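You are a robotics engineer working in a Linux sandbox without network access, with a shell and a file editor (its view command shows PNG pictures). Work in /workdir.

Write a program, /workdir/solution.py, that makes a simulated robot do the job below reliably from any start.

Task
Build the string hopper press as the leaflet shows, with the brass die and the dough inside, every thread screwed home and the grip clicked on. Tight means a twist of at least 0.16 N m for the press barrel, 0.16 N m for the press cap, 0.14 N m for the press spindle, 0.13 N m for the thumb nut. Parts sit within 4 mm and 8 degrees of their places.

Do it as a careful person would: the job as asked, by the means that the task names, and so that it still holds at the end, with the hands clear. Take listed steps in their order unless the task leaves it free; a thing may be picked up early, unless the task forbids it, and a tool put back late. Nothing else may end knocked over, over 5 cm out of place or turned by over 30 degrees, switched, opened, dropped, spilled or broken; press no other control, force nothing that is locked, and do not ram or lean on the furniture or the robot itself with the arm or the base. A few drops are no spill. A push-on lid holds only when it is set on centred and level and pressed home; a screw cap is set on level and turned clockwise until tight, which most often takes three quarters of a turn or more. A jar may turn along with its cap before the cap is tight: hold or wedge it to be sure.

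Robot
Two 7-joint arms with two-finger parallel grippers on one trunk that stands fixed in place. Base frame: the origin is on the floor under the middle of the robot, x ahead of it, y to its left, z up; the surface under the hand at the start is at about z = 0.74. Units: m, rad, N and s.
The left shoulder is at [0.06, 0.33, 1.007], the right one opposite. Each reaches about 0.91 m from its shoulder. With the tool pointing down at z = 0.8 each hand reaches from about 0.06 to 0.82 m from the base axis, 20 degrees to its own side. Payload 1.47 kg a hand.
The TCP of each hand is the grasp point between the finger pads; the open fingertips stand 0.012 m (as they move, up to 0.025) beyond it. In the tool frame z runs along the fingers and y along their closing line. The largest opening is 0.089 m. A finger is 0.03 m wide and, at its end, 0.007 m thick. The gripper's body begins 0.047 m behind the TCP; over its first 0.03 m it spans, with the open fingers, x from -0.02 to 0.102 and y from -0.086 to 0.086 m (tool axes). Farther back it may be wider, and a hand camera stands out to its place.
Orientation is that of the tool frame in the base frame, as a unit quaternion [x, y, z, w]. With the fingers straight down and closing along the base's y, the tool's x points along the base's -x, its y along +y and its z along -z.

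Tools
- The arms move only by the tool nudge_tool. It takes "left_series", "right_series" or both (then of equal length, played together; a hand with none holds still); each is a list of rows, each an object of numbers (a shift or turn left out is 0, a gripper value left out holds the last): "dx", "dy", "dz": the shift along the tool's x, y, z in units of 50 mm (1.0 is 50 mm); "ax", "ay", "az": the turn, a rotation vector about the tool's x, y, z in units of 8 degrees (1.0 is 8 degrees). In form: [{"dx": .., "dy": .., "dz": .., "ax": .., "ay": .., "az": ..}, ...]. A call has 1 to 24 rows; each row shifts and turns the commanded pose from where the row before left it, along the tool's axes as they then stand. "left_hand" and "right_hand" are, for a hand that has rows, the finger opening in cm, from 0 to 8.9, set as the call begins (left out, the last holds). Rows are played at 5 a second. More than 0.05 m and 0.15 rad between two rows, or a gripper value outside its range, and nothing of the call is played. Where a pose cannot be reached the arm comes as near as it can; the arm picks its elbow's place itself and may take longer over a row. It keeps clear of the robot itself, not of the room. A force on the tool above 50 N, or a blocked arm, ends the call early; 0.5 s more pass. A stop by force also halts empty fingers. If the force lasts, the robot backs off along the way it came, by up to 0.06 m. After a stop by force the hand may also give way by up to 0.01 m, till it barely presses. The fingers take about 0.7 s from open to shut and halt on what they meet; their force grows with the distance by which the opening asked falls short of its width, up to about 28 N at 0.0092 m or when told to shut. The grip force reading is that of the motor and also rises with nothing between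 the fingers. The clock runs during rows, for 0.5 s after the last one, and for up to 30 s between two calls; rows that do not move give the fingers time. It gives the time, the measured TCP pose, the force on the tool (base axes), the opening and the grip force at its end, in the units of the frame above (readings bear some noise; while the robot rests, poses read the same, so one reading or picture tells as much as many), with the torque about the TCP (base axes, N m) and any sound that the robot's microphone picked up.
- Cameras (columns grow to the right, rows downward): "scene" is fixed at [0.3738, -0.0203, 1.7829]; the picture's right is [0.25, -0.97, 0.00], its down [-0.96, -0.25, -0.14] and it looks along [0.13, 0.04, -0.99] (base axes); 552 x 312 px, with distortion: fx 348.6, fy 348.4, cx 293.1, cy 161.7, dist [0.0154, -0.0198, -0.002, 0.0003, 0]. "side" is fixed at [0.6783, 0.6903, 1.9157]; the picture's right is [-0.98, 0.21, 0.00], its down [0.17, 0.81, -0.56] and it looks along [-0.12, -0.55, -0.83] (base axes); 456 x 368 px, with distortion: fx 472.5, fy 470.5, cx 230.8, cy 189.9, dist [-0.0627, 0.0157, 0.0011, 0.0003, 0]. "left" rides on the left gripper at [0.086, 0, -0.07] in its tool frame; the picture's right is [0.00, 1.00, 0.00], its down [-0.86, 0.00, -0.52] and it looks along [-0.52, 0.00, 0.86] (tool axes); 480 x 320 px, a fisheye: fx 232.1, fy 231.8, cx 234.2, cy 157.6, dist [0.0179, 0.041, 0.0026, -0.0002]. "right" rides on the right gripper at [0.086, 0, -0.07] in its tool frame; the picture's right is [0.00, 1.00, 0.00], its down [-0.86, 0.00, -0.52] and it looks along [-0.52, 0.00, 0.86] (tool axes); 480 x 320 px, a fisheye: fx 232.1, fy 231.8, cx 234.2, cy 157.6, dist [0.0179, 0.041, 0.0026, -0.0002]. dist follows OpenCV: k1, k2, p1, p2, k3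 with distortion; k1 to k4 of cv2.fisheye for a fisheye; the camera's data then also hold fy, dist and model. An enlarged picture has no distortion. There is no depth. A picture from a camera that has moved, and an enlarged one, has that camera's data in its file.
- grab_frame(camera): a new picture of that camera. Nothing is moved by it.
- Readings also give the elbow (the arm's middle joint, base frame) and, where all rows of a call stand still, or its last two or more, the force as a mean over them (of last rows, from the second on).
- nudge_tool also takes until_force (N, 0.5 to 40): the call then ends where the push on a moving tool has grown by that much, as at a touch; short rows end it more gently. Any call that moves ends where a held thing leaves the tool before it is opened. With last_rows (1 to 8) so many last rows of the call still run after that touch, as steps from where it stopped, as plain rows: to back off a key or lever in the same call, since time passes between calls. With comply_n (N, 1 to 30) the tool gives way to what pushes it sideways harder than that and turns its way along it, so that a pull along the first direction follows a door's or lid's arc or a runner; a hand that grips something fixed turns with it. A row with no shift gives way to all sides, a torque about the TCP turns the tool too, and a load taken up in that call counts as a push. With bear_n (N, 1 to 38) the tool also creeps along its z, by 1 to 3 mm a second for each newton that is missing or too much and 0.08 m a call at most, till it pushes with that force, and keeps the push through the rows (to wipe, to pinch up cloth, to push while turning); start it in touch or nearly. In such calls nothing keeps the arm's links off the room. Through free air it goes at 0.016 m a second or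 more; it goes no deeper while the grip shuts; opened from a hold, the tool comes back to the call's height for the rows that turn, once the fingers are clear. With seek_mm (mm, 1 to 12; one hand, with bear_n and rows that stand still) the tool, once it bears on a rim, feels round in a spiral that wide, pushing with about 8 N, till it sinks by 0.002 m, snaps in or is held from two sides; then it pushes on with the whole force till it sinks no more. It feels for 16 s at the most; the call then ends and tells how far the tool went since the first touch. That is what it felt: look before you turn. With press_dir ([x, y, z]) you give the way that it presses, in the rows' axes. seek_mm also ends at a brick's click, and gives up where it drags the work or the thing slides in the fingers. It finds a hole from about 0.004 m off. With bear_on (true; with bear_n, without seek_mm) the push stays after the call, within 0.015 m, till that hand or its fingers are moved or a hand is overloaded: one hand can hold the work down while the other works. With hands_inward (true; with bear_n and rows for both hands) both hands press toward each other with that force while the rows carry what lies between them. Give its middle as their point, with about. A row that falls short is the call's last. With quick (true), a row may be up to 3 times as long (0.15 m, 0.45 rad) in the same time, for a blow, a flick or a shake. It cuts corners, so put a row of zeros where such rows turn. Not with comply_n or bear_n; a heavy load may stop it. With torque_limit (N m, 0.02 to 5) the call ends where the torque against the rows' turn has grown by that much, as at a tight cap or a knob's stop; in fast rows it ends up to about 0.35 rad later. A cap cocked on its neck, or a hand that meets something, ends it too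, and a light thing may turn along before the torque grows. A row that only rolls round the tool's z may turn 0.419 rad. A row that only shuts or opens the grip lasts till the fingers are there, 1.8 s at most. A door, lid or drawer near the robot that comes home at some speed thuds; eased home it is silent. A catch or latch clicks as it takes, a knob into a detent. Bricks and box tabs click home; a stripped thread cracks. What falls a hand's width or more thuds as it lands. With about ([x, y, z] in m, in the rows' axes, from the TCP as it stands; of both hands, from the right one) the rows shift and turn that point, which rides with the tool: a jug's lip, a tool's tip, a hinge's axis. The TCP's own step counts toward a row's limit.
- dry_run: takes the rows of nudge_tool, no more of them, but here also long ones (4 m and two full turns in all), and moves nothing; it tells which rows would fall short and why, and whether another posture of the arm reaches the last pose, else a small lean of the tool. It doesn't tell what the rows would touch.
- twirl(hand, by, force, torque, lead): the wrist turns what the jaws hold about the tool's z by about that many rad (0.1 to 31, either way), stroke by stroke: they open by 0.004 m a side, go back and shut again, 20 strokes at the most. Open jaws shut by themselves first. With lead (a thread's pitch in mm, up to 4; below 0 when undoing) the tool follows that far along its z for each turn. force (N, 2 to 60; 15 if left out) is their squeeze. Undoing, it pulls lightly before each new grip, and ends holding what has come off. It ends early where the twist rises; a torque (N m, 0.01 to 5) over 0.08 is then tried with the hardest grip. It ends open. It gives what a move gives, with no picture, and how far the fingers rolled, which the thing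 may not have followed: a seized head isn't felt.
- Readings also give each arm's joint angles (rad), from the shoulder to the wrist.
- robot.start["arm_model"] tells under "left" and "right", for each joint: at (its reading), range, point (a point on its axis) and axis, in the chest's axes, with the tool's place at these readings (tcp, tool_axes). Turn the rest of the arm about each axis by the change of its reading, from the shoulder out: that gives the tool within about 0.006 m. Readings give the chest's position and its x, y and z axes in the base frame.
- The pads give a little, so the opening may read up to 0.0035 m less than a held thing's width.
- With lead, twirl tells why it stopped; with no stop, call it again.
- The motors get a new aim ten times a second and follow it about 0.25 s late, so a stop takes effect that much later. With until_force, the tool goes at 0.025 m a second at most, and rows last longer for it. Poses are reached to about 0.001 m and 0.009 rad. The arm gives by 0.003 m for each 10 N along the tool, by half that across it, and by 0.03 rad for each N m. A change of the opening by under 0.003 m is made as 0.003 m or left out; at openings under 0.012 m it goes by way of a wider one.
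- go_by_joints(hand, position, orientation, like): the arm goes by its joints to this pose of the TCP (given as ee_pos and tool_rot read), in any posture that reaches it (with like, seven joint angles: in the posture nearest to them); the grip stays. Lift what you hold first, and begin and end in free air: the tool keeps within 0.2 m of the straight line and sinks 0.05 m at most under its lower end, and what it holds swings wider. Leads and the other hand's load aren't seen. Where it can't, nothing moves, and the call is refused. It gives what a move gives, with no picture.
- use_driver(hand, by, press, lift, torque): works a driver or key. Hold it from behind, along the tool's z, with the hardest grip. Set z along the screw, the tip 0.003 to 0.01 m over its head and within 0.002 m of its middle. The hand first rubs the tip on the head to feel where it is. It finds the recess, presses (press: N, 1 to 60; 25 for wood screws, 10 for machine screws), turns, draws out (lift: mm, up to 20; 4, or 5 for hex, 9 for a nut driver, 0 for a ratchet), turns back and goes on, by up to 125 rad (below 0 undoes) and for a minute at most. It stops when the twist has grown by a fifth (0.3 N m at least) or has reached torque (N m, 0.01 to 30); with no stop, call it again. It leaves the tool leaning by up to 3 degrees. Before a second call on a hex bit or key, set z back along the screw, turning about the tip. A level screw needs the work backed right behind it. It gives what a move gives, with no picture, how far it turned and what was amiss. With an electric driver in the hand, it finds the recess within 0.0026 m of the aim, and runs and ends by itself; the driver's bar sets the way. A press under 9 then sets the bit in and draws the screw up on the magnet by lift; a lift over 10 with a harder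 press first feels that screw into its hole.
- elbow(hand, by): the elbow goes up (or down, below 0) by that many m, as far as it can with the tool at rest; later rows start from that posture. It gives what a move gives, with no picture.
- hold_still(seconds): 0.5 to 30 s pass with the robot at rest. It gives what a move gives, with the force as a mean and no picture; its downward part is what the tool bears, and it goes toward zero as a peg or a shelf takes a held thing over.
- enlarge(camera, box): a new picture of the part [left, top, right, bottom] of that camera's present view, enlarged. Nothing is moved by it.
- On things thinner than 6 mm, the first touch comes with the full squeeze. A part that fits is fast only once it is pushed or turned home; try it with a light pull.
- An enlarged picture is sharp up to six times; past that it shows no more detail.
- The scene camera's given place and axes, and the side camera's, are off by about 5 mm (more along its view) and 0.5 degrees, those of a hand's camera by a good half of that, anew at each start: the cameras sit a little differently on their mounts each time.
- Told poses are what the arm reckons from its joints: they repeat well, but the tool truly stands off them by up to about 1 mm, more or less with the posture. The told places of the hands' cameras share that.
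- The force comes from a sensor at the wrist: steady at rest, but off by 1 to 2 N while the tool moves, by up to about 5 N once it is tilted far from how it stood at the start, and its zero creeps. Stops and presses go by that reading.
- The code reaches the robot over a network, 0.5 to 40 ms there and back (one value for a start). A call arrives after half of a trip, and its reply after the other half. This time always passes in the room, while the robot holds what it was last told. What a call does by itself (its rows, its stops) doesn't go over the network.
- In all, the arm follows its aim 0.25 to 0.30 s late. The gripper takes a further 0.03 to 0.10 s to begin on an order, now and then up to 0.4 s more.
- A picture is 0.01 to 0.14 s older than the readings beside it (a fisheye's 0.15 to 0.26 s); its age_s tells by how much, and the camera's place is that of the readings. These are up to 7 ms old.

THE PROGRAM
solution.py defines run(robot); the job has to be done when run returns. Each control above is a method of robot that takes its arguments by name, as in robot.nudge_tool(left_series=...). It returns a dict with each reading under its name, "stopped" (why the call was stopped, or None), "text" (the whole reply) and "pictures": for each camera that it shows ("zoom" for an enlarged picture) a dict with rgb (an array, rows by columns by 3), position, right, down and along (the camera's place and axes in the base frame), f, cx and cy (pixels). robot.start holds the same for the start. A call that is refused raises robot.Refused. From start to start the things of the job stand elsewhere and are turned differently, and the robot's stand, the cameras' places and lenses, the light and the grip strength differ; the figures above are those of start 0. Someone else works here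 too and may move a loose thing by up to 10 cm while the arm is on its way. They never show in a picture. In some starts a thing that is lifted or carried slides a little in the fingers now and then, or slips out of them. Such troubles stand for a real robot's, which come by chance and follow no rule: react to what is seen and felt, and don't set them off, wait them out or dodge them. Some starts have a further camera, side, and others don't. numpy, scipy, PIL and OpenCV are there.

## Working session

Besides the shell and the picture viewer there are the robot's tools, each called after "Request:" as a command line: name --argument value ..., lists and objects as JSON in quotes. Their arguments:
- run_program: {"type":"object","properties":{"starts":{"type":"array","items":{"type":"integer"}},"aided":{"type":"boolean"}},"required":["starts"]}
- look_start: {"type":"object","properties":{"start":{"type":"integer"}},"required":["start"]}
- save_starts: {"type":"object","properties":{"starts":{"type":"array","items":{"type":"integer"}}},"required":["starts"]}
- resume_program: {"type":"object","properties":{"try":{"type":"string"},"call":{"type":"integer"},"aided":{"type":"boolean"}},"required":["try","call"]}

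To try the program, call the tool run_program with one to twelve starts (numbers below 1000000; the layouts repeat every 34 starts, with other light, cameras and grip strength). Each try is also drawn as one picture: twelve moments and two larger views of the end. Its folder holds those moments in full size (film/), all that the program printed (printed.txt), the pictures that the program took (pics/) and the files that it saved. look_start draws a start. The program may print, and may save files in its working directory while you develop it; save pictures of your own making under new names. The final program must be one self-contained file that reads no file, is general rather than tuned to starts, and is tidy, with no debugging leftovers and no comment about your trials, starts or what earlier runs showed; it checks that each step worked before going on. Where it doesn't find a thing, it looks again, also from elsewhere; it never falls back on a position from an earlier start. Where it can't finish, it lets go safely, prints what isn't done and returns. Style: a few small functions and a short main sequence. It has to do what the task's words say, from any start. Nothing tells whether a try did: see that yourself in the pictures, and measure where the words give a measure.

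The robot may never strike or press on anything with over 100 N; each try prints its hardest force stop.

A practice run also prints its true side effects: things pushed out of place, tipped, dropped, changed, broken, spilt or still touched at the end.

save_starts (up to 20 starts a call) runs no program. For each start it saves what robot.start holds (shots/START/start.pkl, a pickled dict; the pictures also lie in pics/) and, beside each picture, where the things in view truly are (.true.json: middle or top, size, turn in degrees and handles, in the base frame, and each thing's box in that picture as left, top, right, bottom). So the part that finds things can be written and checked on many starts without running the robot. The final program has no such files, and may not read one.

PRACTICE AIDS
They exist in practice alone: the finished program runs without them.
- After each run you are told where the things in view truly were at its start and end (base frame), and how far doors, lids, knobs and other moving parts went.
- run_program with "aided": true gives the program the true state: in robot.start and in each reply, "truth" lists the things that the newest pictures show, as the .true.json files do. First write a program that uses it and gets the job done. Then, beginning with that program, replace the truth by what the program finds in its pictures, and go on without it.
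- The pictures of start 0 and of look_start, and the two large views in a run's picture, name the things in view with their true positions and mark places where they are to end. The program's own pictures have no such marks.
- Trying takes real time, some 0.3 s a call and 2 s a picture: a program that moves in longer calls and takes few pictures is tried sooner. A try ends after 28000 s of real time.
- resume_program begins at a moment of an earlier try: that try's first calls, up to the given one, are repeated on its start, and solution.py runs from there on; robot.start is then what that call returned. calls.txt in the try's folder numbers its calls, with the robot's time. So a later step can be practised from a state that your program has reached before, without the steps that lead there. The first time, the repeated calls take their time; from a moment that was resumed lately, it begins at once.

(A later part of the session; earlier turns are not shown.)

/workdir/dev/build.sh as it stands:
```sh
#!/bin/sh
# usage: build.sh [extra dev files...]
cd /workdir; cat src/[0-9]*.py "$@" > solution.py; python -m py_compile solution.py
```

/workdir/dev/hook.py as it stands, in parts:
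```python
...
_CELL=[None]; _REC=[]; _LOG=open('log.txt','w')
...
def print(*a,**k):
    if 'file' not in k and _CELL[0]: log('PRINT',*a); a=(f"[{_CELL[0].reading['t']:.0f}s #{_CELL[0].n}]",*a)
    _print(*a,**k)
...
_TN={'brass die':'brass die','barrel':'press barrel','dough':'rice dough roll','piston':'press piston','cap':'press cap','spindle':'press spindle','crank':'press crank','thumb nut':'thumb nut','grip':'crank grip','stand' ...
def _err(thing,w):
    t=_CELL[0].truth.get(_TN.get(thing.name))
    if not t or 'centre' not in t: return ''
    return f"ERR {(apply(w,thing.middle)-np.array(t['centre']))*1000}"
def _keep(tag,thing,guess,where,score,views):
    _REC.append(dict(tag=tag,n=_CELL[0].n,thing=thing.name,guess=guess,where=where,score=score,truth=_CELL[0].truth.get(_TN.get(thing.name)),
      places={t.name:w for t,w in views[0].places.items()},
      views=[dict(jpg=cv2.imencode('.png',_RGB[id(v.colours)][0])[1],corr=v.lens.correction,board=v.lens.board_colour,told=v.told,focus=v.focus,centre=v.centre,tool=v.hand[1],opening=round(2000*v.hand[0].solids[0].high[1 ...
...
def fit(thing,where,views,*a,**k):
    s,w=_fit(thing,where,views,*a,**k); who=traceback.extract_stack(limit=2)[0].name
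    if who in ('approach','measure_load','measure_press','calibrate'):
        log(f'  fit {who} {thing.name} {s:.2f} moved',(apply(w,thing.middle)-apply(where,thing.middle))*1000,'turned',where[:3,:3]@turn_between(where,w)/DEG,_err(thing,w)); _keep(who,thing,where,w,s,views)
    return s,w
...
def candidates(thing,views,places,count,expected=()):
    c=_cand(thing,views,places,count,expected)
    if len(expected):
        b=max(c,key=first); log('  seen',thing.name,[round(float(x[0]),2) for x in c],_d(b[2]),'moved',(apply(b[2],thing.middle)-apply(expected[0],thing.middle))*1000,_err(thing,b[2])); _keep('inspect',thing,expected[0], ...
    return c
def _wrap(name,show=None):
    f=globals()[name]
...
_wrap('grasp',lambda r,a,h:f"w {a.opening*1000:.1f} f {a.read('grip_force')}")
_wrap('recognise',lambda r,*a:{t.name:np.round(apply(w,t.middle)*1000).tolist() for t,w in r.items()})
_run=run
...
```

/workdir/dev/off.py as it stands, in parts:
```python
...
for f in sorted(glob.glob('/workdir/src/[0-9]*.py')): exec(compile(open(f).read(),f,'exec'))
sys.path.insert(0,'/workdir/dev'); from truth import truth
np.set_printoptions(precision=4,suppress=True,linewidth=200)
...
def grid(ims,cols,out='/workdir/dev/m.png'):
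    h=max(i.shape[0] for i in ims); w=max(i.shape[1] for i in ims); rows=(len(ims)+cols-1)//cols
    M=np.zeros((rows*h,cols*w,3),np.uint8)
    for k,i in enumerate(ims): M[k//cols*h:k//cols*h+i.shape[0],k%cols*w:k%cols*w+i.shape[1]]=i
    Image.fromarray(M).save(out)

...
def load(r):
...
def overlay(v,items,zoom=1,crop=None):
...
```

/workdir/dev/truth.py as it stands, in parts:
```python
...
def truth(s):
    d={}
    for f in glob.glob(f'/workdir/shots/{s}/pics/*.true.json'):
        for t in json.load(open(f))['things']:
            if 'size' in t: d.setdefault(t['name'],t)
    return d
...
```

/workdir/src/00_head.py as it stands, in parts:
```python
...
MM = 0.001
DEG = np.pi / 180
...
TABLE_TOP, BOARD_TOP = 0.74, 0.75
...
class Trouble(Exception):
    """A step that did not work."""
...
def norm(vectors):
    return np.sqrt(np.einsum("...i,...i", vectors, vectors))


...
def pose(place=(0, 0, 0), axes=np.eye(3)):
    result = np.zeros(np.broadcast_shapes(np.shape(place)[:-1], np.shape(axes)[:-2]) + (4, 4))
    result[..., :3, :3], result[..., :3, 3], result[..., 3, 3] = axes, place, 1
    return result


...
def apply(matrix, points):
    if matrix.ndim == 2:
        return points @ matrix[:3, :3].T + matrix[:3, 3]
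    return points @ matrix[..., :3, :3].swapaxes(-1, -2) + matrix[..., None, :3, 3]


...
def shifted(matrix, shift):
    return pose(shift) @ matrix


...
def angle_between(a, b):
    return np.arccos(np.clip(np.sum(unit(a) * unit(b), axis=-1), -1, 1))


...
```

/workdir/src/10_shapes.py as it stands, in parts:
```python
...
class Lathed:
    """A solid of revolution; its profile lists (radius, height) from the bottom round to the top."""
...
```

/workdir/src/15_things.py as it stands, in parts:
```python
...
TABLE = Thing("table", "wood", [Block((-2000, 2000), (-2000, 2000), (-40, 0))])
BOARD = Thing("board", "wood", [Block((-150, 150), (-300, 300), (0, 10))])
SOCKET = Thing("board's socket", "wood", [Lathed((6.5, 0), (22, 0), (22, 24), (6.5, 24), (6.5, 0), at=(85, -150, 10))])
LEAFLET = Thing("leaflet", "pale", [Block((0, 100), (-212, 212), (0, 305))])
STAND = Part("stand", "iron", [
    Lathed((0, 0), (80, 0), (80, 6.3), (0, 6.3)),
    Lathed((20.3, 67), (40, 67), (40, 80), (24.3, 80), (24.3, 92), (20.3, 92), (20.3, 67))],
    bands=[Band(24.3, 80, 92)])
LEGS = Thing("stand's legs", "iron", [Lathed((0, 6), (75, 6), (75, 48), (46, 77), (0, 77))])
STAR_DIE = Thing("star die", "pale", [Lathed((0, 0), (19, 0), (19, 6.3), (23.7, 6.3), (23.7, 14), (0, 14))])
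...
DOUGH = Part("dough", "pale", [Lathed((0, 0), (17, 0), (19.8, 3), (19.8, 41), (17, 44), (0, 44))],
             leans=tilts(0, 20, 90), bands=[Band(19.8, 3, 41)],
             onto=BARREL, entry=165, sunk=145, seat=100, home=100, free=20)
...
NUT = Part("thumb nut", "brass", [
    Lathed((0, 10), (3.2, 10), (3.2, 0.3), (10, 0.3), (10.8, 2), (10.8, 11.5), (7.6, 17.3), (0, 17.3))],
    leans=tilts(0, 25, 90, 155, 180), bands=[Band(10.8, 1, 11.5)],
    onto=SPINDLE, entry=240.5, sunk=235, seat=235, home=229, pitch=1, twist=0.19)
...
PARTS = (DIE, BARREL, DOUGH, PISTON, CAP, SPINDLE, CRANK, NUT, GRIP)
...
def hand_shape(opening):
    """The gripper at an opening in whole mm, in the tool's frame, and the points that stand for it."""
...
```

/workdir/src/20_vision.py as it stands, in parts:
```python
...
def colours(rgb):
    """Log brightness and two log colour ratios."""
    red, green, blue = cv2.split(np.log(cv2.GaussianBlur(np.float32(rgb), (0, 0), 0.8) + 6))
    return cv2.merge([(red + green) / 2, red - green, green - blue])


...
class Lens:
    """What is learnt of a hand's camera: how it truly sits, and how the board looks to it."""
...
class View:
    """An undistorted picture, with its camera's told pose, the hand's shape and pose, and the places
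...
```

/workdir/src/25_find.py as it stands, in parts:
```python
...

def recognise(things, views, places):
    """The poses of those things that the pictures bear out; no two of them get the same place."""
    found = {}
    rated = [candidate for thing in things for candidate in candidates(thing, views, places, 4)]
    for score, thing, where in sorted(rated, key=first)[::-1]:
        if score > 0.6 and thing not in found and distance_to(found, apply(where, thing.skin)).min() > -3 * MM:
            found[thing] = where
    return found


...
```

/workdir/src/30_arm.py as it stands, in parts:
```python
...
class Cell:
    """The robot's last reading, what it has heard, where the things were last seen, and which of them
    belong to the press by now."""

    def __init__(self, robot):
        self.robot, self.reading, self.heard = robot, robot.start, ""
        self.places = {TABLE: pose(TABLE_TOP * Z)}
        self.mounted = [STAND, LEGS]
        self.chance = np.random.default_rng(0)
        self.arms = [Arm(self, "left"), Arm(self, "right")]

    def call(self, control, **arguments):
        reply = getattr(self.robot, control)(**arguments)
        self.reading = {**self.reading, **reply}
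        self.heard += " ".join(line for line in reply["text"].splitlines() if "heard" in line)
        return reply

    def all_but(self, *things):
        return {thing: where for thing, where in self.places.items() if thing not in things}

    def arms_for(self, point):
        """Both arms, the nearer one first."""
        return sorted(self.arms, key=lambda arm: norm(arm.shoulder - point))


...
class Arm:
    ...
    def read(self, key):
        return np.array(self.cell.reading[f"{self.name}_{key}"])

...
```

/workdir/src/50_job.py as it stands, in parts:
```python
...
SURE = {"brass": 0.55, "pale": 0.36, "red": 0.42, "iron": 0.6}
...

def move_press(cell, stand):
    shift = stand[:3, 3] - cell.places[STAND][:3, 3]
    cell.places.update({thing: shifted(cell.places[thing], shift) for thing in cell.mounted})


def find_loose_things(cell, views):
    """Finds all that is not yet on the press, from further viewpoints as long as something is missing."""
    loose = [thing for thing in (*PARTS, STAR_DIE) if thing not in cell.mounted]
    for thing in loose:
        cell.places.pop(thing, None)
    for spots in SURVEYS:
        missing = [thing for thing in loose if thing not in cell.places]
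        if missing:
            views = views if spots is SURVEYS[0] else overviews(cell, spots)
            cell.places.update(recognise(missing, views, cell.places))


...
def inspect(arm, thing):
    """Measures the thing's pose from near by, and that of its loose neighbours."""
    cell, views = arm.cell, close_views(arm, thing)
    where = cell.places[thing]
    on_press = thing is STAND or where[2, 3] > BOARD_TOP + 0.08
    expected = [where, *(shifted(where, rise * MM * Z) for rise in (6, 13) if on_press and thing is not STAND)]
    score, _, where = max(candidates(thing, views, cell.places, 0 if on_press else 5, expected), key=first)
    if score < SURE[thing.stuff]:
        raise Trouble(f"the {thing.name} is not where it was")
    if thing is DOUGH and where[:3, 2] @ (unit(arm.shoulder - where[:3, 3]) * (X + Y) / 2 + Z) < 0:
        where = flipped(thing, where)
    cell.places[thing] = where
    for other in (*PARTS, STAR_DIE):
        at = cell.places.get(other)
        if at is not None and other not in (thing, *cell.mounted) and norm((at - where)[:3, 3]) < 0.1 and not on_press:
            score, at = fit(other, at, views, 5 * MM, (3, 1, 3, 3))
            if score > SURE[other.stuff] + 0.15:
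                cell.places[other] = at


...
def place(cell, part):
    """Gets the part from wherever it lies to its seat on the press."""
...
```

```bash
cd /workdir; cut -c1-220 runs/025_start3/log.txt | head -150
```

```text
[32s #26]   fit calibrate stand 1.53 moved [ 1.  -2.5 -0.2] turned [-0.  0.  0.] ERR [-0.6 -0.4 -0.2]
[52s #42]   fit calibrate stand 1.51 moved [-0.7  0.5 -0.2] turned [ 0.  0. -0.] ERR [-1.3  0.  -0.3]
[52s #42] recognise {'barrel': [702.0, 137.0, 792.0], 'crank': [499.0, -176.0, 761.0], 'cap': [594.0, -156.0, 766.0], 'dough': [677.0, 265.0, 773.0], 'star die': [528.0, 234.0, 757.0], 'thumb nut': [597.0, -248.0, 758.0]
[52s #42] mount brass die
[52s #42] plan_hold left stand cost 1.6 w 49/61 lean 0 slant 0 tip [ 0.  0. 81.] cpu 2
[75s #46]   fit approach stand 1.17 moved [-0.3  0.1 -0. ] turned [0.  0.1 0. ] ERR [-1.6  0.2 -0.4]
[80s #49] grasp left w 48.7 f 27.5 cpu 0
[90s #59]   seen stand [1.1] [618.3 -10.7 749.4] tilt 0.0 yaw -0 moved [-0.   0.  -0.2] ERR [-1.7  0.3 -0.6]
[96s #65]   seen brass die [0.61, 0.96, 0.64, 0.59, 0.6, 0.92, 0.64] [488.9 154.6 750.3] tilt 0.2 yaw 0 moved [-5.2  0.6 -7.2] ERR [-2.   0.6  0.3]
[96s #65] plan_hold left brass die cost 1.5 w 48/60 lean 0 slant 0 tip [ 0.  -0.   7.1] cpu 4
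[107s #69]   fit approach brass die 0.91 moved [ 0.1 -0.8 -0.1] turned [-0.1 -0.  -0. ] ERR [-2.  -0.2  0.2]
[112s #72] grasp left w 47.1 f 27.7 cpu 0
[114s #73] plan_seat left [618.3 -10.7 835.4] tilt 0.0 yaw 30 cpu 0
[114s #73] set_on left
[116s #76]   fit measure_load brass die 0.95 moved [-2.  -0.1 -0.4] turned [-0.2 -0.   0. ] ERR [-1.2 -0.1  0.1]
[116s #77]   fit measure_press stand 1.21 moved [0.1 0.  0.1] turned [0. 0. 0.] ERR [-1.6  0.3 -0.5]
[121s #81]   stop nudge_tool stopped in row 4 (left hand): the force on the tool changed by as much as was asked; the commanded pose now li
[121s #81] lower left True off [ 0.8 -0.2  0.2] force [0.3 0.1 0.5] cpu 0
[128s #89]   seen brass die [0.77, 0.78, 0.26, 0.47] [619.3 -10.7 835.4] tilt 0.2 yaw 28 moved [ 0.9 -0.  -0.1] ERR [-1.6  0.3 -0.6]
[128s #89] mount barrel
[134s #95]   seen barrel [1.03, 0.16, 0.22, 0.28, 0.2, 0.22, 0.3] [699.9 136.  749.6] tilt 0.2 yaw 1 moved [-2.6 -0.7 -0.2] ERR [-1.2  0.1  0.1]
[134s #95] plan_hold left barrel cost 0.4 w 49/61 lean 0 slant 0 tip [-0.   0.  32.5] cpu 11
[153s #100]   fit approach barrel 0.97 moved [ 0.1 -0.1  0.1] turned [0.1 0.2 0. ] ERR [-1.1 -0.   0.3]
[158s #103] grasp left w 48.7 f 28.0 cpu 0
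[159s #104] plan_seat left [619.3 -10.7 834. ] tilt 0.0 yaw 118 cpu 0
[159s #104] set_on left
[166s #107]   fit measure_load barrel 0.77 moved [-1.4 -0.2 -1.4] turned [-0.3  1.   0. ] ERR [-0.5  0.4 -1.5]
[166s #108]   fit measure_press brass die 0.71 moved [-0.1 -0.2  0. ] turned [ 0. -0.  0.] ERR [-1.8  0.1 -0.6]
[171s #112]   stop nudge_tool stopped in row 6 (left hand): the force on the tool changed by as much as was asked; the commanded pose now li
[171s #112] lower left True off [0.  0.7 0.6] force [ 0.1  0.4 -2.2] cpu 0
[178s #120]   seen barrel [0.94, 0.94, 0.94, 0.45] [618.3 -10.6 836. ] tilt 0.1 yaw 120 moved [-0.9  0.2  2. ] ERR [-1.7  0.3 -0.5]
[178s #120] screw barrel
[184s #125]   fit approach barrel 0.90 moved [0.2 0.  0.1] turned [ 0.  -0.1  0. ] ERR [-1.5  0.4 -0.4]
[252s #128]    ['fingers rolled: 18.675']
[272s #129]   stop twirl the twist at the wrist rose to the torque asked for
[272s #129]    ['fingers rolled: 0.017', 'stopped: the twist at the wrist rose to the torque asked for']
[280s #137]   seen barrel [0.97, 0.96, 0.53, 0.35] [618.2 -10.7 830.1] tilt 0.1 yaw 121 moved [-0.3  0.  -1.9] ERR [-1.8  0.4 -0.4]
[280s #137] mount dough
[286s #143]   seen dough [0.95, 0.36, 0.36, 0.26, 0.25, 0.95, 0.95] [674.7 264.5 750.3] tilt 0.1 yaw -122 moved [-2.2 -0.4 -0.9] ERR [-1.3  0.5  0.3]
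[286s #143] plan_hold left dough cost 0.6 w 40/52 lean 0 slant 0 tip [ 0.  0. 22.] cpu 6
[296s #147]   fit approach dough 0.95 moved [-0.2 -0.2 -0. ] turned [ 0.1 -0.   0. ] ERR [-1.5  0.3  0.3]
[301s #150] grasp left w 36.0 f 2.5 cpu 0
[302s #151] plan_seat left [618.2 -10.7 894.5] tilt 0.0 yaw -89 cpu 0
[302s #151] set_on left
[306s #155]   fit measure_load dough 0.45 moved [ 0.2 -0.3 -0.8] turned [-0.9 -1.9 -0.4] ERR [-1.5 -0.9 -0.5]
[306s #156]   fit measure_press barrel 1.03 moved [0.3 0.1 0.1] turned [ 0. -0.  0.] ERR [-1.5  0.4 -0.2]
[312s #160] lower left True off [ 0.2 -0.2 -0.2] force [0.4 0.4 0.4] cpu 0
[319s #168]   seen dough [1.07, 0.7, 0.2, 1.08] [619.1 -12.3 894. ] tilt 179.0 yaw -89 moved [ 0.7 -1.3  0.5] ERR [-1.8  0.1  0. ]
[319s #168] mount piston
[327s #176]   seen piston [1.06, 0.16, 1.06, 0.16, 0.28, 0.52, 0.89] [609.5 137.3 750.2] tilt 0.3 yaw -0 moved [-0.5 -0.1  0.3] ERR [-1.4  0.2 -0.1]
[327s #176] plan_hold left piston cost 0.9 w 14/26 lean 0 slant 0 tip [0.  0.  9.7] cpu 3
[336s #180]   fit approach piston 1.02 moved [ 0.2  0.1 -0. ] turned [-0. -0. -0.] ERR [-1.3  0.3 -0.1]
[340s #183] grasp left w 13.6 f 27.8 cpu 0
[341s #184] plan_seat left [618.5 -10.6 906.5] tilt 0.0 yaw 1 cpu 0
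[341s #184] set_on left
[345s #188]   fit measure_load piston 0.91 moved [-1.2  0.7 -0.7] turned [-0.7  0.5  0. ] ERR [-1.6 -0.8 -0.3]
[345s #189]   fit measure_press barrel 0.94 moved [0.  0.1 0.1] turned [ 0. -0.  0.] ERR [-1.4  0.5 -0.1]
[350s #193] lower left True off [-0.2  0.2 -0.2] force [ 0.1  0.1 -0.2] cpu 0
[357s #201]   seen piston [0.8, 0.48, 0.39, 0.35] [618.6 -10.  893.9] tilt 0.4 yaw -1 moved [0.1 0.4 0.4] ERR [-1.4 -0.1 -0.4]
[357s #201] mount cap
[369s #208]   seen cap [0.99, 0.01, 0.02, 0.09, 0.07, -0.0, 0.01] [ 591.  -156.1  749.1] tilt 0.3 yaw -8 moved [-2.7 -0.6 -0.3] ERR [-1.   0.8 -1.1]
[369s #208] plan_hold right cap cost 0.7 w 24/36 lean 0 slant 0 tip [-0.  -0.  18.2] cpu 5
[379s #212]   fit approach cap 0.94 moved [ 0.2 -0.6  0. ] turned [0. 0. 0.] ERR [-0.8  0.2 -1. ]
[383s #215] grasp right w 23.9 f 27.8 cpu 0
[385s #216] plan_seat right [618.6 -10.5 908.5] tilt 0.0 yaw -149 cpu 0
[385s #216] set_on right
[390s #220]   fit measure_load cap 1.01 moved [-0.4 -0.1  0.5] turned [ 0.3 -0.5 -0. ] ERR [-0.2 -0.3 -0. ]
[390s #221]   fit measure_press barrel 0.94 moved [ 0.6 -0.7  0.1] turned [-0. -0. -0.] ERR [-0.8 -0.2 -0. ]
[395s #225]   stop nudge_tool stopped in row 3 (right hand): the force on the tool changed by as much as was asked; the commanded pose now l
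[395s #225] lower right True off [-0.2  0.   0.4] force [ 0.3  0.3 -2. ] cpu 0
[403s #233]   seen cap [0.86, 0.88, 0.89, 0.06] [619.1 -10.9 909.4] tilt 0.1 yaw -150 moved [-0.   0.2  0.9] ERR [-0.8  0.   0.2]
[403s #233] screw cap
[407s #237]   fit approach cap 0.79 moved [ 0.3  0.3 -0. ] turned [ 0.1 -0.1  0. ] ERR [-0.6  0.4  0.2]
[472s #240]    ['fingers rolled: 18.675']
[494s #241]   stop twirl the twist at the wrist rose to the torque asked for
[494s #241]    ['fingers rolled: 0.367', 'stopped: the twist at the wrist rose to the torque asked for']
[501s #248]   seen cap [0.9, 0.92, 0.93, 0.17] [618.8 -10.9 903.1] tilt 0.2 yaw -150 moved [-0.5 -0.3  0.7] ERR [-1.1  0.  -0.1]
[501s #248] mount spindle
[509s #254]   seen spindle [0.58, 0.2, 0.23, 0.25, 0.18, 0.15, 0.23, 0.56, 0.5, 0.57] [ 669.1 -163.4  755.9] tilt 80.5 yaw 6 moved [ 1.1 -1.8 -1.4] ERR [-0.7 -1.   0.1]
[509s #254] plan_hold right spindle cost 3.0 w 24/36 lean 36 slant 45 tip [-0.7  2.  36.8] cpu 3
[520s #258]   fit approach spindle 0.59 moved [ 0.5  0.7 -0. ] turned [-0.  -0.  -0.1] ERR [-0.2 -0.4  0.1]
[524s #261] grasp right w 24.5 f 27.8 cpu 0
[525s #262] plan_seat right [618.8 -10.9 926.5] tilt 0.0 yaw 30 cpu 0
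[525s #262] set_on right
[532s #267]   fit measure_load spindle 0.84 moved [ 0.5  0.5 -0.6] turned [-1.3 -0.1 -1.1] ERR [-0.6  0.1 -0.1]
[532s #268]   fit measure_press cap 0.90 moved [-0.1  0.  -0. ] turned [-0. -0. -0.] ERR [-1.3  0.1 -0.1]
[537s #272]   stop nudge_tool stopped in row 5 (right hand): the force on the tool changed by as much as was asked; the commanded pose now l
[537s #272] lower right True off [0.1 0.1 0.2] force [-0.1  0.6  0.2] cpu 0
[546s #280]   seen spindle [0.75, 0.75, 0.72, 0.15, 0.75, 0.63, 0.74] [618.8 -11.4 927. ] tilt 0.2 yaw 33 moved [ 0.1 -0.3  0.4] ERR [-1.2 -0.2 -0.4]
[546s #280] screw spindle
[550s #284]   fit approach spindle 0.74 moved [ 0.  0. -0.] turned [ 0.  -0.  -0.1] ERR [-1.2 -0.3 -0.4]
[616s #287]    ['fingers rolled: 18.675']
[659s #288]   stop twirl the twist at the wrist rose to the torque asked for
[659s #288]    ['fingers rolled: 6.528', 'stopped: the twist at the wrist rose to the torque asked for']
[666s #295]   seen spindle [0.81, 0.8, 0.74, 0.26, 0.81, 0.66, 0.81] [618.9 -10.6 914.7] tilt 0.3 yaw 40 moved [ 0.1  0.5 -1. ] ERR [-1.1  0.2 -0.6]
[666s #295] mount crank
[672s #301]   seen crank [1.05, 0.27, 0.47, 0.49, 0.38, 0.44, 0.55] [ 521.8 -191.8  749.7] tilt 0.4 yaw 150 moved [ 0.  -0.7 -0.2] ERR [-0.8 -0.4 -0.7]
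[672s #301] plan_hold right crank cost 2.3 w 21/33 lean 0 slant 0 tip [0. 0. 4.] cpu 2
[681s #305]   fit approach crank 0.89 moved [-0.3  0.1  0. ] turned [-0.   0.1  0.1] ERR [-1.  -0.3 -0.7]
[686s #308] grasp right w 20.8 f 28.1 cpu 0
[687s #309] plan_seat right [618.9 -10.6 966.5] tilt 0.0 yaw -140 cpu 0
[687s #309] set_on right
[690s #312]   fit measure_load crank 0.96 moved [-0.7 -0.1  0.4] turned [-0.3 -0.2 -1. ] ERR [-1.5 -0.7 -0.9]
[690s #313]   fit measure_press spindle 0.87 moved [ 0.1 -0.7 -0. ] turned [0. 0. 0.] ERR [-1.1 -0.3 -0.6]
[696s #317]   stop nudge_tool stopped in row 8 (right hand): the force on the tool changed by as much as was asked; the commanded pose now l
[696s #317] lower right True off [ 0.6 -0.2  0. ] force [-0.5 -0.1  0.1] cpu 0
[704s #325]   seen crank [1.0, 1.0, 0.99, 0.57] [619.8 -11.  968.6] tilt 7.9 yaw -141 moved [-0.5 -0.1 -2. ] ERR [-1.3  0.1 -1. ]
[704s #325] mount thumb nut
[710s #331]   seen thumb nut [0.74, 0.72, 0.46, 0.64, 0.48, 0.45, 0.44] [ 595.1 -250.1  749.1] tilt 2.9 yaw 7 moved [ 0.1 -0.2 -0.2] ERR [-1.2  0.3 -1.1]
[710s #331] plan_hold right thumb nut cost 1.9 w 22/34 lean 3 slant 0 tip [ 0.  -0.   5.2] cpu 4
[719s #335]   fit approach thumb nut 0.65 moved [ 0.4 -0.3  0. ] turned [-0.  0. -0.] ERR [-0.7  0.  -1.1]
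[724s #338] grasp right w 22.0 f 27.5 cpu 0
[725s #339] plan_seat right [618.9 -11.3 984.5] tilt 0.0 yaw -110 cpu 0
[725s #339] set_on right
[730s #343]   fit measure_load thumb nut 0.62 moved [-0.7 -0.4  0.1] turned [ 2.3  0.7 -0.2] ERR [-1.4 -0.3 -0.7]
[730s #344]   fit measure_press spindle 0.71 moved [-0.4  0.  -0. ] turned [ 0.  0. -0.] ERR [-1.4 -0.3 -0.6]
[736s #348]   stop nudge_tool stopped in row 3 (right hand): the force on the tool changed by as much as was asked; the commanded pose now l
[736s #348] lower right True off [ 0.2  0.2 -0.4] force [-0.1  0.1  0. ] cpu 0
[744s #356]   seen thumb nut [0.55, 0.58, -0.09, 0.5] [619.1 -11.7 984.3] tilt 3.0 yaw -111 moved [ 0.3  0.1 -0.3] ERR [-1.1 -0.3 -0.9]
[744s #356] screw thumb nut
[749s #360]   fit approach thumb nut 0.49 moved [-0.1  0.1  0. ] turned [-0.  0.  0.] ERR [-1.  -0.5 -0.9]
[813s #363]    ['fingers rolled: 18.5']
[881s #364]    ['fingers rolled: 18.85']
[900s #365]   stop twirl the twist at the wrist rose to the torque asked for
[900s #365]    ['fingers rolled: 0.017', 'stopped: the twist at the wrist rose to the torque asked for']
[907s #372]   seen thumb nut [0.51, 0.53, 0.08, 0.34] [619.8 -11.6 978.4] tilt 4.3 yaw -110 moved [ 0.1  0.2 -1.6] ERR [-0.8 -0.4 -0.8]
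[907s #372] PRINT Trouble: the thumb nut is not where it was
[907s #372] clear_hands
[910s #373] survey
[922s #383] recognise {'star die': [526.0, 234.0, 755.0], 'grip': [552.0, -280.0, 761.0]} cpu 3
[933s #390] recognise {} cpu 1
[945s #400] recognise {} cpu 1
[954s #407] recognise {} cpu 0
[954s #407] mount thumb nut
[962s #414]   seen thumb nut [0.58, 0.34, -0.11, 0.37] [618.9 -11.5 978.7] tilt 2.9 yaw 42 moved [ 0.3  0.3 -5.8] ERR [-1.1 -0.1 -0.5]
[962s #414] screw thumb nut
[968s #418]   fit approach thumb nut 0.54 moved [ 0.2 -0.1 -0. ] turned [ 0.  0. -0.] ERR [-0.9 -0.6 -0.5]
[983s #421]   stop twirl the twist at the wrist rose to the torque asked for
[983s #421]    ['fingers rolled: 0.017', 'stopped: the twist at the wrist rose to the torque asked for']
[991s #428]   seen thumb nut [0.5, 0.54, 0.13, 0.32] [620.2 -12.4 978.5] tilt 9.1 yaw 49 moved [0.1 0.2 0.3] ERR [-0.8 -0.3 -0.8]
[991s #428] PRINT Trouble: the thumb nut is not where it was
[991s #428] clear_hands
[994s #429] survey
[1003s #439] recognise {'star die': [526.0, 234.0, 755.0], 'grip': [551.0, -280.0, 762.0]} cpu 3
[1014s #446] recognise {} cpu 1
[1026s #456] recognise {'thumb nut': [691.0, -69.0, 763.0]} cpu 1
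[1026s #456] mount thumb nut
[1031s #462]   seen thumb nut [0.05, 0.0] [696.9 -61.8 758.2] tilt 59.2 yaw -46 moved [1.9 1.1 0. ] ERR [  72.7  -57.1 -225.3]
[1031s #462] PRINT Trouble: the thumb nut is not where it was
[1031s #462] clear_hands
```

View /workdir/runs/025_start3/film.png

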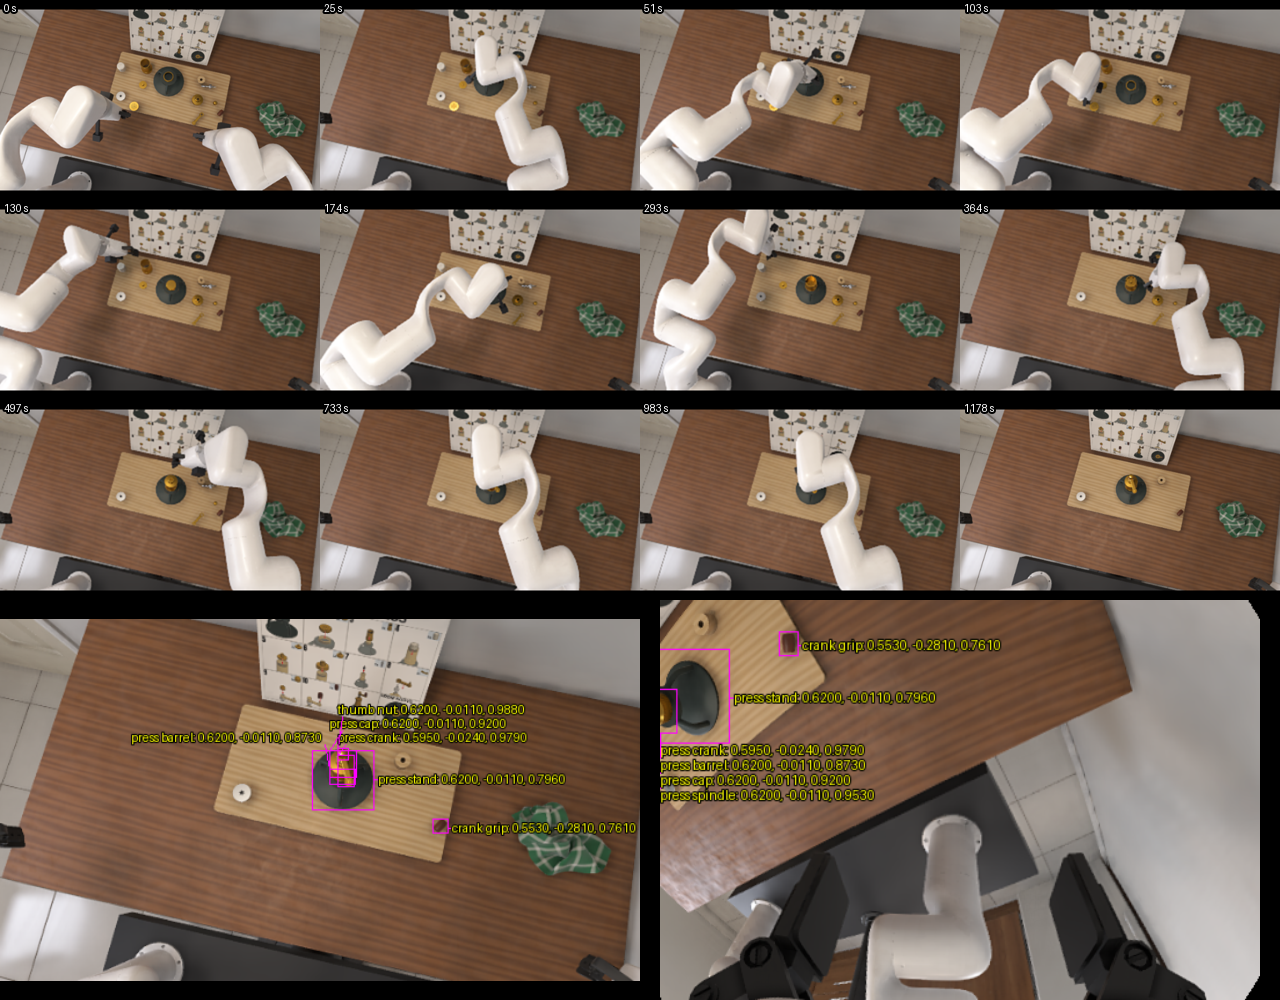

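```bash
cd /workdir && cat >> dev/off.py <<'EOF'

BYNAME={t.name:t for t in (*PARTS,STAND,LEGS,STAR_DIE,TABLE,BOARD,SOCKET,LEAFLET)}
def records(run):
    R=pickle.load(open(glob.glob(f'/workdir/runs/*{run}*/rec.pkl')[-1],'rb'))
    for r in R:
        P={BYNAME[n]:w for n,w in r['places'].items() if n in BYNAME}; r['thing']=BYNAME[r['thing']]; V=[]
        for s in r['views']:
            rgb=cv2.imdecode(s['jpg'],1); v=View(colours(rgb),Lens(s['corr'],s['board']),s['told'],s['focus'],s['centre'],(hand_shape(s['opening'])[0],s['tool']),P); v.rgb=rgb; V.append(v)
        r['views']=V; r['places']=P
    return R
EOF
cat > dev/rec.py <<'EOF'
# usage: rec.py RUN n1 n2 ... | RUN name   -> dev/m.png
import sys; sys.path.insert(0,'/workdir/dev')
from off import *
R=records(sys.argv[1]); ims=[]; keys=sys.argv[2:]; seen=set()
for r in R:
    if (str(r['n']) in keys or r['thing'].name in keys) and (r['n'],r['thing']) not in seen:
        seen.add((r['n'],r['thing']))
        for v in r['views']:
            im=overlay(v,[(r['thing'],r['where'])],2,crop=250) if 'full' not in keys else overlay(v,[(r['thing'],r['where'])])
            cv2.putText(im,f"{r['n']} {r['tag'][:9]} {r['score']:.2f}",(3,14),0,0.5,(255,255,255),1); ims.append(im)
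grid(ims[:20],min(len(ims),3 if 'full' in keys else 5))
EOF
python dev/rec.py 025_start3 "thumb nut" 155
```

```text
(no output)
```

View /workdir/dev/m.png

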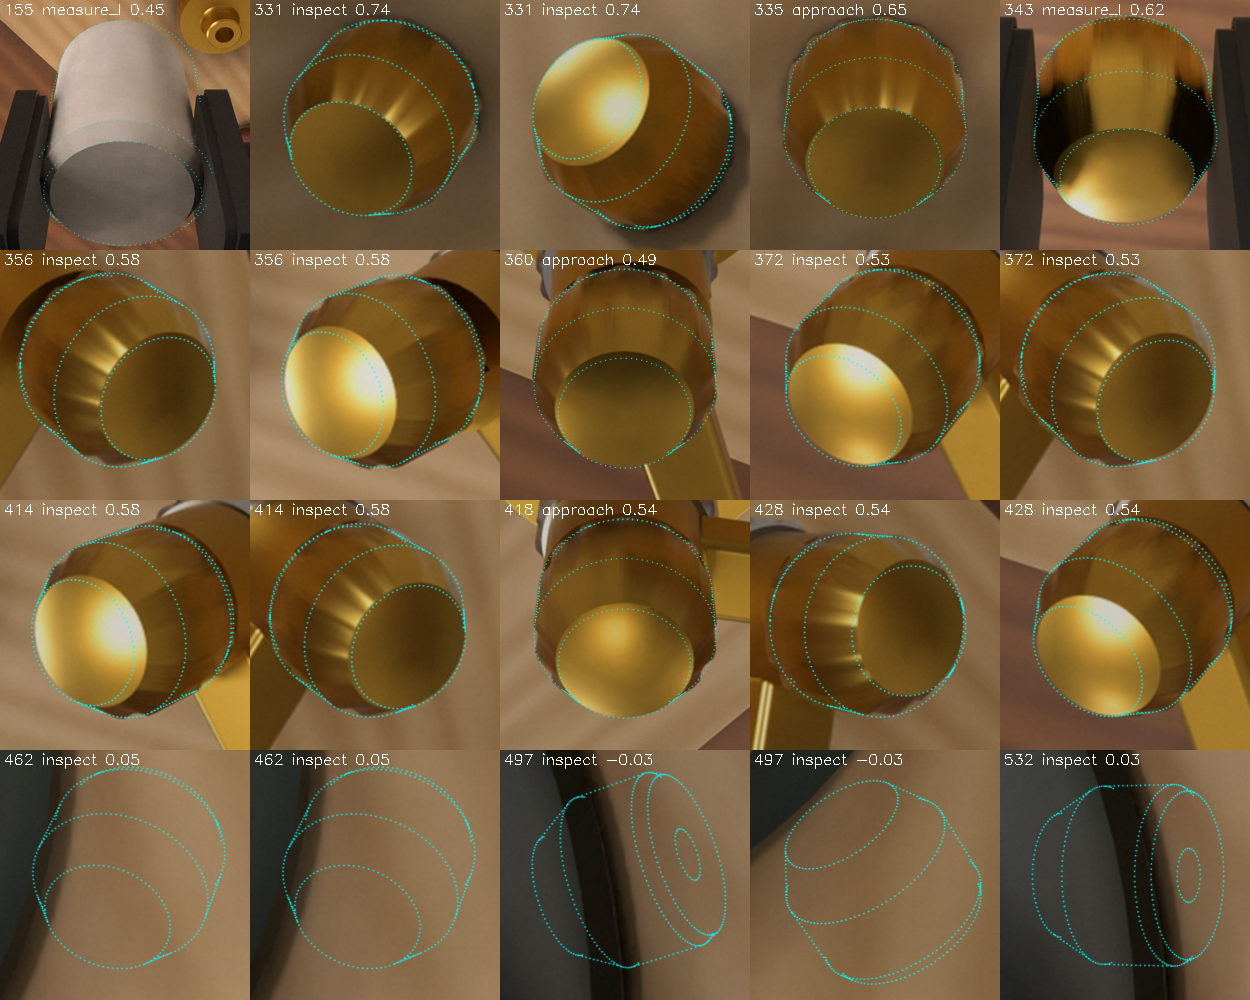

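```bash
cd /workdir && cat dev/shape.py | head -50; cat > dev/shape2.py <<'EOF'
import sys; sys.path.insert(0,'/workdir/dev')
from off import *
from scipy.optimize import minimize
R=[r for r in records('025_start3') if r['thing'] is NUT and r['score']>0.4]
def mk(p):
    a,b,c,d,e,f,g=p
    return replace(NUT,solids=[Lathed((0,10),(3.2,10),(3.2,g),(a,g),(b,c),(b,d),(e,f),(0,f))])
def ev(p,show=False):
    t=mk(p); out=[]
    for r in R:
        w=pose(r['where'][:3,3]) if r['tag']!='measure_load' else r['where']
        V=[replace(v,places={k:x for k,x in v.places.items() if k is not NUT}) for v in r['views']]
        s,w=fit(t,w,V,1.5*MM,(2,2,1,1)); out.append(s)
        if show: print(r['n'],round(s,2),np.round((apply(w,t.middle)-r['truth']['centre'])*1000,1),round(angle_between(w[:3,2],Z)/DEG,1))
    return np.mean(out)
p=np.array([10,10.8,2,11.5,7.6,17.3,0.3]); best=ev(p); print(best)
for step in (0.6,0.3,0.15):
    for k in (4,5,1,3,0,2):
        for sg in (1,-1):
            while True:
                q=p.copy(); q[k]+=sg*step; s=ev(q)
                if s>best: p,best=q,s
                else: break
    print(p,best,flush=True)
ev(p,True)
EOF
export OMP_NUM_THREADS=1 OPENBLAS_NUM_THREADS=1; timeout 500 python dev/shape2.py
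```

```text
import sys; sys.path.insert(0,'/workdir/dev')
from off import *
L=Lathed
M={
'DIE':(lambda a,b,c,d:[L((0,0),(a,0),(a,b),(c,b),(c,d),(0,d))],[19.6,6,23.8,13.8]),
'BARREL':(lambda a,b,c,d,e,f,g:[L((a,0),(b,0),(b,c),(d,e),(d,f),(g,f),(g,20),(a,20),(a,0))],[25,28.8,17.5,24.2,24,85,21.5]),
'DOUGH':(lambda a,b,c,d:[L((0,0),(a,0),(b,c),(b,d-c),(a,d),(0,d))],[17,20,3,44]),
'PISTON':(lambda a,b,c,d:[L((0,0),(a,0),(a,b),(c,b),(c,d),(0,d))],[20.5,6,7,20]),
'CAP':(lambda a,b,c,d,e,f,g:[L((24.6,0),(a,0),(a,b),(f,b),(c,g),(c,d),(e,d),(e,12),(24.6,12),(24.6,0))],[28.4,17,11.7,33.7,6.2,14.5,20]),
'SPINDLE':(lambda a,b,c,d,e,f,g,h:[L((0,0),(a,0),(a,b),(c,b),(c,d),(e,d),(e,f),(g,f),(g,h),(0,h))],[5.7,39,12,51,5.3,62.5,2.7,74]),
'CRANK':(lambda a,b,c,d,e,f,g,h,p:[L((0,0),(a,0),(a,b),(0,b)),Block((9,50),(-c,c),(0,d)),L((0,0),(e,0),(e,f),(g,f),(g,h),(0,h),at=(p,0,0))],[10.4,11.5,5.7,8.6,9.2,8,3.8,24,57.7]),
'NUT':(lambda a,b,c,d,e,f,g:[L((0,10),(a,10),(a,0),(b,0),(c,g),(c,d),(e,f),(0,f))],[3.2,10,10.7,11,7.6,17.2,1.8]),
'GRIP':(lambda a,b,c,d,e,f,g,h:[L((0,15),(a,15),(a,0),(b,0),(c,d),(h,e),(f,g),(0,g))],[4.1,8.8,10.7,7.4,24.5,8.8,33.6,11.2]),
'STAND':(lambda a,b,c,d,e,f,g:[L((0,0),(a,0),(a,b),(0,b)),L((c,d),(e,d),(e,f),(g,f),(g,92),(c,92),(c,d))],[80,6,20.2,68,40,80,24.2]),
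}
ALL=pickle.load(open('dev/fits.pkl','rb'))
for key in sys.argv[1:]:
    part=globals()[key]; make,p=M[key]; p=np.array(p,float); D=[]
    for r in RUNS:
        V,T,S,lenses=load(r); w,C=ALL[r[-2:],part.name if key!='STAND' else 'cap']
        for a in C: lenses[a].correction=C[a]
        if key=='STAND':
            D+=[[pose(S),[v for v in V if v.tag=='calib' and v.arm==a],0] for a in C]; continue
        t=T[[n for n in NAMES if NAMES[n] is part][0]]
        if norm(apply(w,part.middle)-t['centre'])>0.005: continue
        if abs(angle_between(w[:3,2],Z)/DEG-t['tilt'])>15: continue
        flat=t['tilt'] in (0,180)
        if flat: w=turned(w,np.cross(w[:3,2],Z*np.sign(w[2,2])),apply(w,part.middle))
        D.append([w,[v for v in V if v.tag==part.name],0 if flat else 10])
    def build(p): return replace(part,solids=make(*p))
    def score(th):
        tot=[]
        for w,v in PV:
                e=find_edges(th,w,v,0,True); off,ev,o=e.offsets,e.evidence,e.outline; tot+=list(np.log(0.3+(ev*np.exp(-0.5*(off/0.9)**2)).sum(1)/np.where(o,1,0.6)))
        return np.mean(tot)
    for it,step in enumerate((.4,.4,.3,.2,.2,.1,.1)):
        th=build(p)
        for d in D: d[0]=fit(th,d[0],d[1],1.2*MM,(5,2,max(d[2],0.01),10),key=='STAND')[1]
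        PV=[(fit(th,w,[v],1.2*MM,(.5,.5,.01,.01))[1],v) for w,vs,_ in D for v in vs]
        best=score(th)
        for k in range(len(p)):
            for s in (-1,1):
                q=p.copy(); q[k]+=s*step; sc=score(build(q))
                if sc>best: best,p=sc,q; break
    np.set_printoptions(precision=1)
    th=build(p); gaps=[(apply(w,th.hull)[:,2].min()*1000+5)%10-5 for w,_,t in D if t==0]
    print(key,len(D),p,round(best,3),'gap',np.round(np.mean(gaps),2) if gaps else '',np.round(np.mean([borne_out(th,w,[v]) for w,v in PV]),2),flush=True)
0.5818008040409411
[ 8.8 10.8  1.4 10.9  8.2 16.1  0.3] 0.6456443496768749
[ 8.8 10.8  1.4 11.2  7.9 16.4  0.3] 0.6743211793146284
[ 8.8  10.8   1.4  11.35  8.05 16.4   0.3 ] 0.6798263223850183
331 0.79 [-1.2  0.3 -1.2] 0.1
335 0.71 [-0.5 -0.3 -1.7] 0.1
343 0.65 [-1.6 -0.2 -1.1] 2.0
356 0.69 [-1.1 -0.3 -1.6] 0.1
360 0.58 [-1.  -0.5 -1.3] 0.1
372 0.67 [-1.  -0.4 -1.7] 0.2
414 0.68 [-1.1 -0.1 -1.1] 0.0
418 0.65 [-0.9 -0.6 -0.8] 0.1
428 0.7 [-0.9 -0.2 -1.5] 0.0
```

```bash
cd /workdir && python - <<'EOF'
p='src/15_things.py'; s=open(p).read()
s=s.replace("(10, 0.3), (10.8, 2), (10.8, 11.5), (7.6, 17.3), (0, 17.3))]","(9.8, 0.3), (10.8, 1.6), (10.8, 11.5), (8.1, 16.5), (0, 17.6))]")
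open(p,'w').write(s)

p='src/50_job.py'; s=open(p).read()
s=s.replace('''def move_press(cell, stand):
    shift = stand[:3, 3] - cell.places[STAND][:3, 3]
    cell.places.update({thing: shifted(cell.places[thing], shift) for thing in cell.mounted})
''','''def move_press(cell, stand):
    shift = stand[:3, 3] - cell.places[STAND][:3, 3]
    cell.places.update({thing: shifted(where, shift) for thing, where in cell.places.items() if cell.on_press(thing)})
''')
s=s.replace('''    loose = [thing for thing in (*PARTS, STAR_DIE) if thing not in cell.mounted]
''','''    loose = [thing for thing in (*PARTS, STAR_DIE) if not cell.on_press(thing)]
''')
s=s.replace("cell.places.update(recognise(missing, views, cell.places))","cell.places.update(recognise(missing, views, cell.places, cell.refuted))")
s=s.replace('''    where = cell.places[thing]
    on_press = thing is STAND or where[2, 3] > BOARD_TOP + 0.08
''','''    where, on_press = cell.places[thing], cell.on_press(thing)
''')
s=s.replace('''    if score < SURE[thing.stuff]:
        raise Trouble(f"the {thing.name} is not where it was")
    if thing is DOUGH''','''    if score < SURE[thing.stuff] - 0.1 * on_press:
        if thing not in cell.mounted:
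            cell.refuted.append((thing, apply(cell.places.pop(thing), thing.middle)))
        raise Trouble(f"the {thing.name} is not where it was")
    if thing is DOUGH''')
open(p,'w').write(s)

p='src/30_arm.py'; s=open(p).read()
s=s.replace('''    """The robot's last reading, what it has heard, where the things were last seen, and which of them
    belong to the press by now."""''','''    """The robot's last reading, what it has heard, where the things were last seen, which of them
    belong to the press by now, and where a close look did not find a thing."""''')
s=s.replace('''        self.mounted = [STAND, LEGS]
''','''        self.mounted, self.refuted = [STAND, LEGS], []
''')
s=s.replace('''    def arms_for(self, point):''','''    def on_press(self, thing):
        return thing in self.mounted or thing in self.places and self.places[thing][2, 3] > BOARD_TOP + 0.08

    def arms_for(self, point):''')
open(p,'w').write(s)

p='src/25_find.py'; s=open(p).read()
s=s.replace('''def recognise(things, views, places):
    """The poses of those things that the pictures bear out; no two of them get the same place."""
    found = {}
    rated = [candidate for thing in things for candidate in candidates(thing, views, places, 4)]
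''','''def recognise(things, views, places, refuted):
    """The poses of those things that the pictures bear out; no two of them get the same place. A place
    where the thing was sought in vain counts for less."""
    def doubt(thing, where):
        return sum(0.15 for other, spot in refuted if other is thing and norm(apply(where, thing.middle) - spot) < 0.02)

    found = {}
    rated = [(score - doubt(thing, where), thing, where)
             for thing in things for score, _, where in candidates(thing, views, places, 4)]
''')
open(p,'w').write(s)

p='dev/hook.py'; s=open(p).read()
s=s.replace('''    return c
''','''    elif c:
        b=max(c,key=first); _SUR.append(f'{thing.name[-5:]} {b[0]:.2f} {_err(thing,b[2])[4:]}')
        if thing is not STAR_DIE and _CELL[0].truth and norm(np.array(_CELL[0].truth.get(_TN[thing.name],{}).get('centre',[0,0,0]))-apply(b[2],thing.middle))>0.015: _keep('survey',thing,b[2],b[2],b[0],views)
    return c
_SUR=[]
def _sur(r,*a):
    s='; '.join(_SUR)+' FOUND '+str([t.name for t in r]); _SUR.clear(); return s
''')
s=s.replace("_wrap('recognise',lambda r,*a:{t.name:np.round(apply(w,t.middle)*1000).tolist() for t,w in r.items()})","_wrap('recognise',_sur)")
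open(p,'w').write(s)
EOF
sh dev/build.sh dev/hook.py
```

```text
(no output)
```

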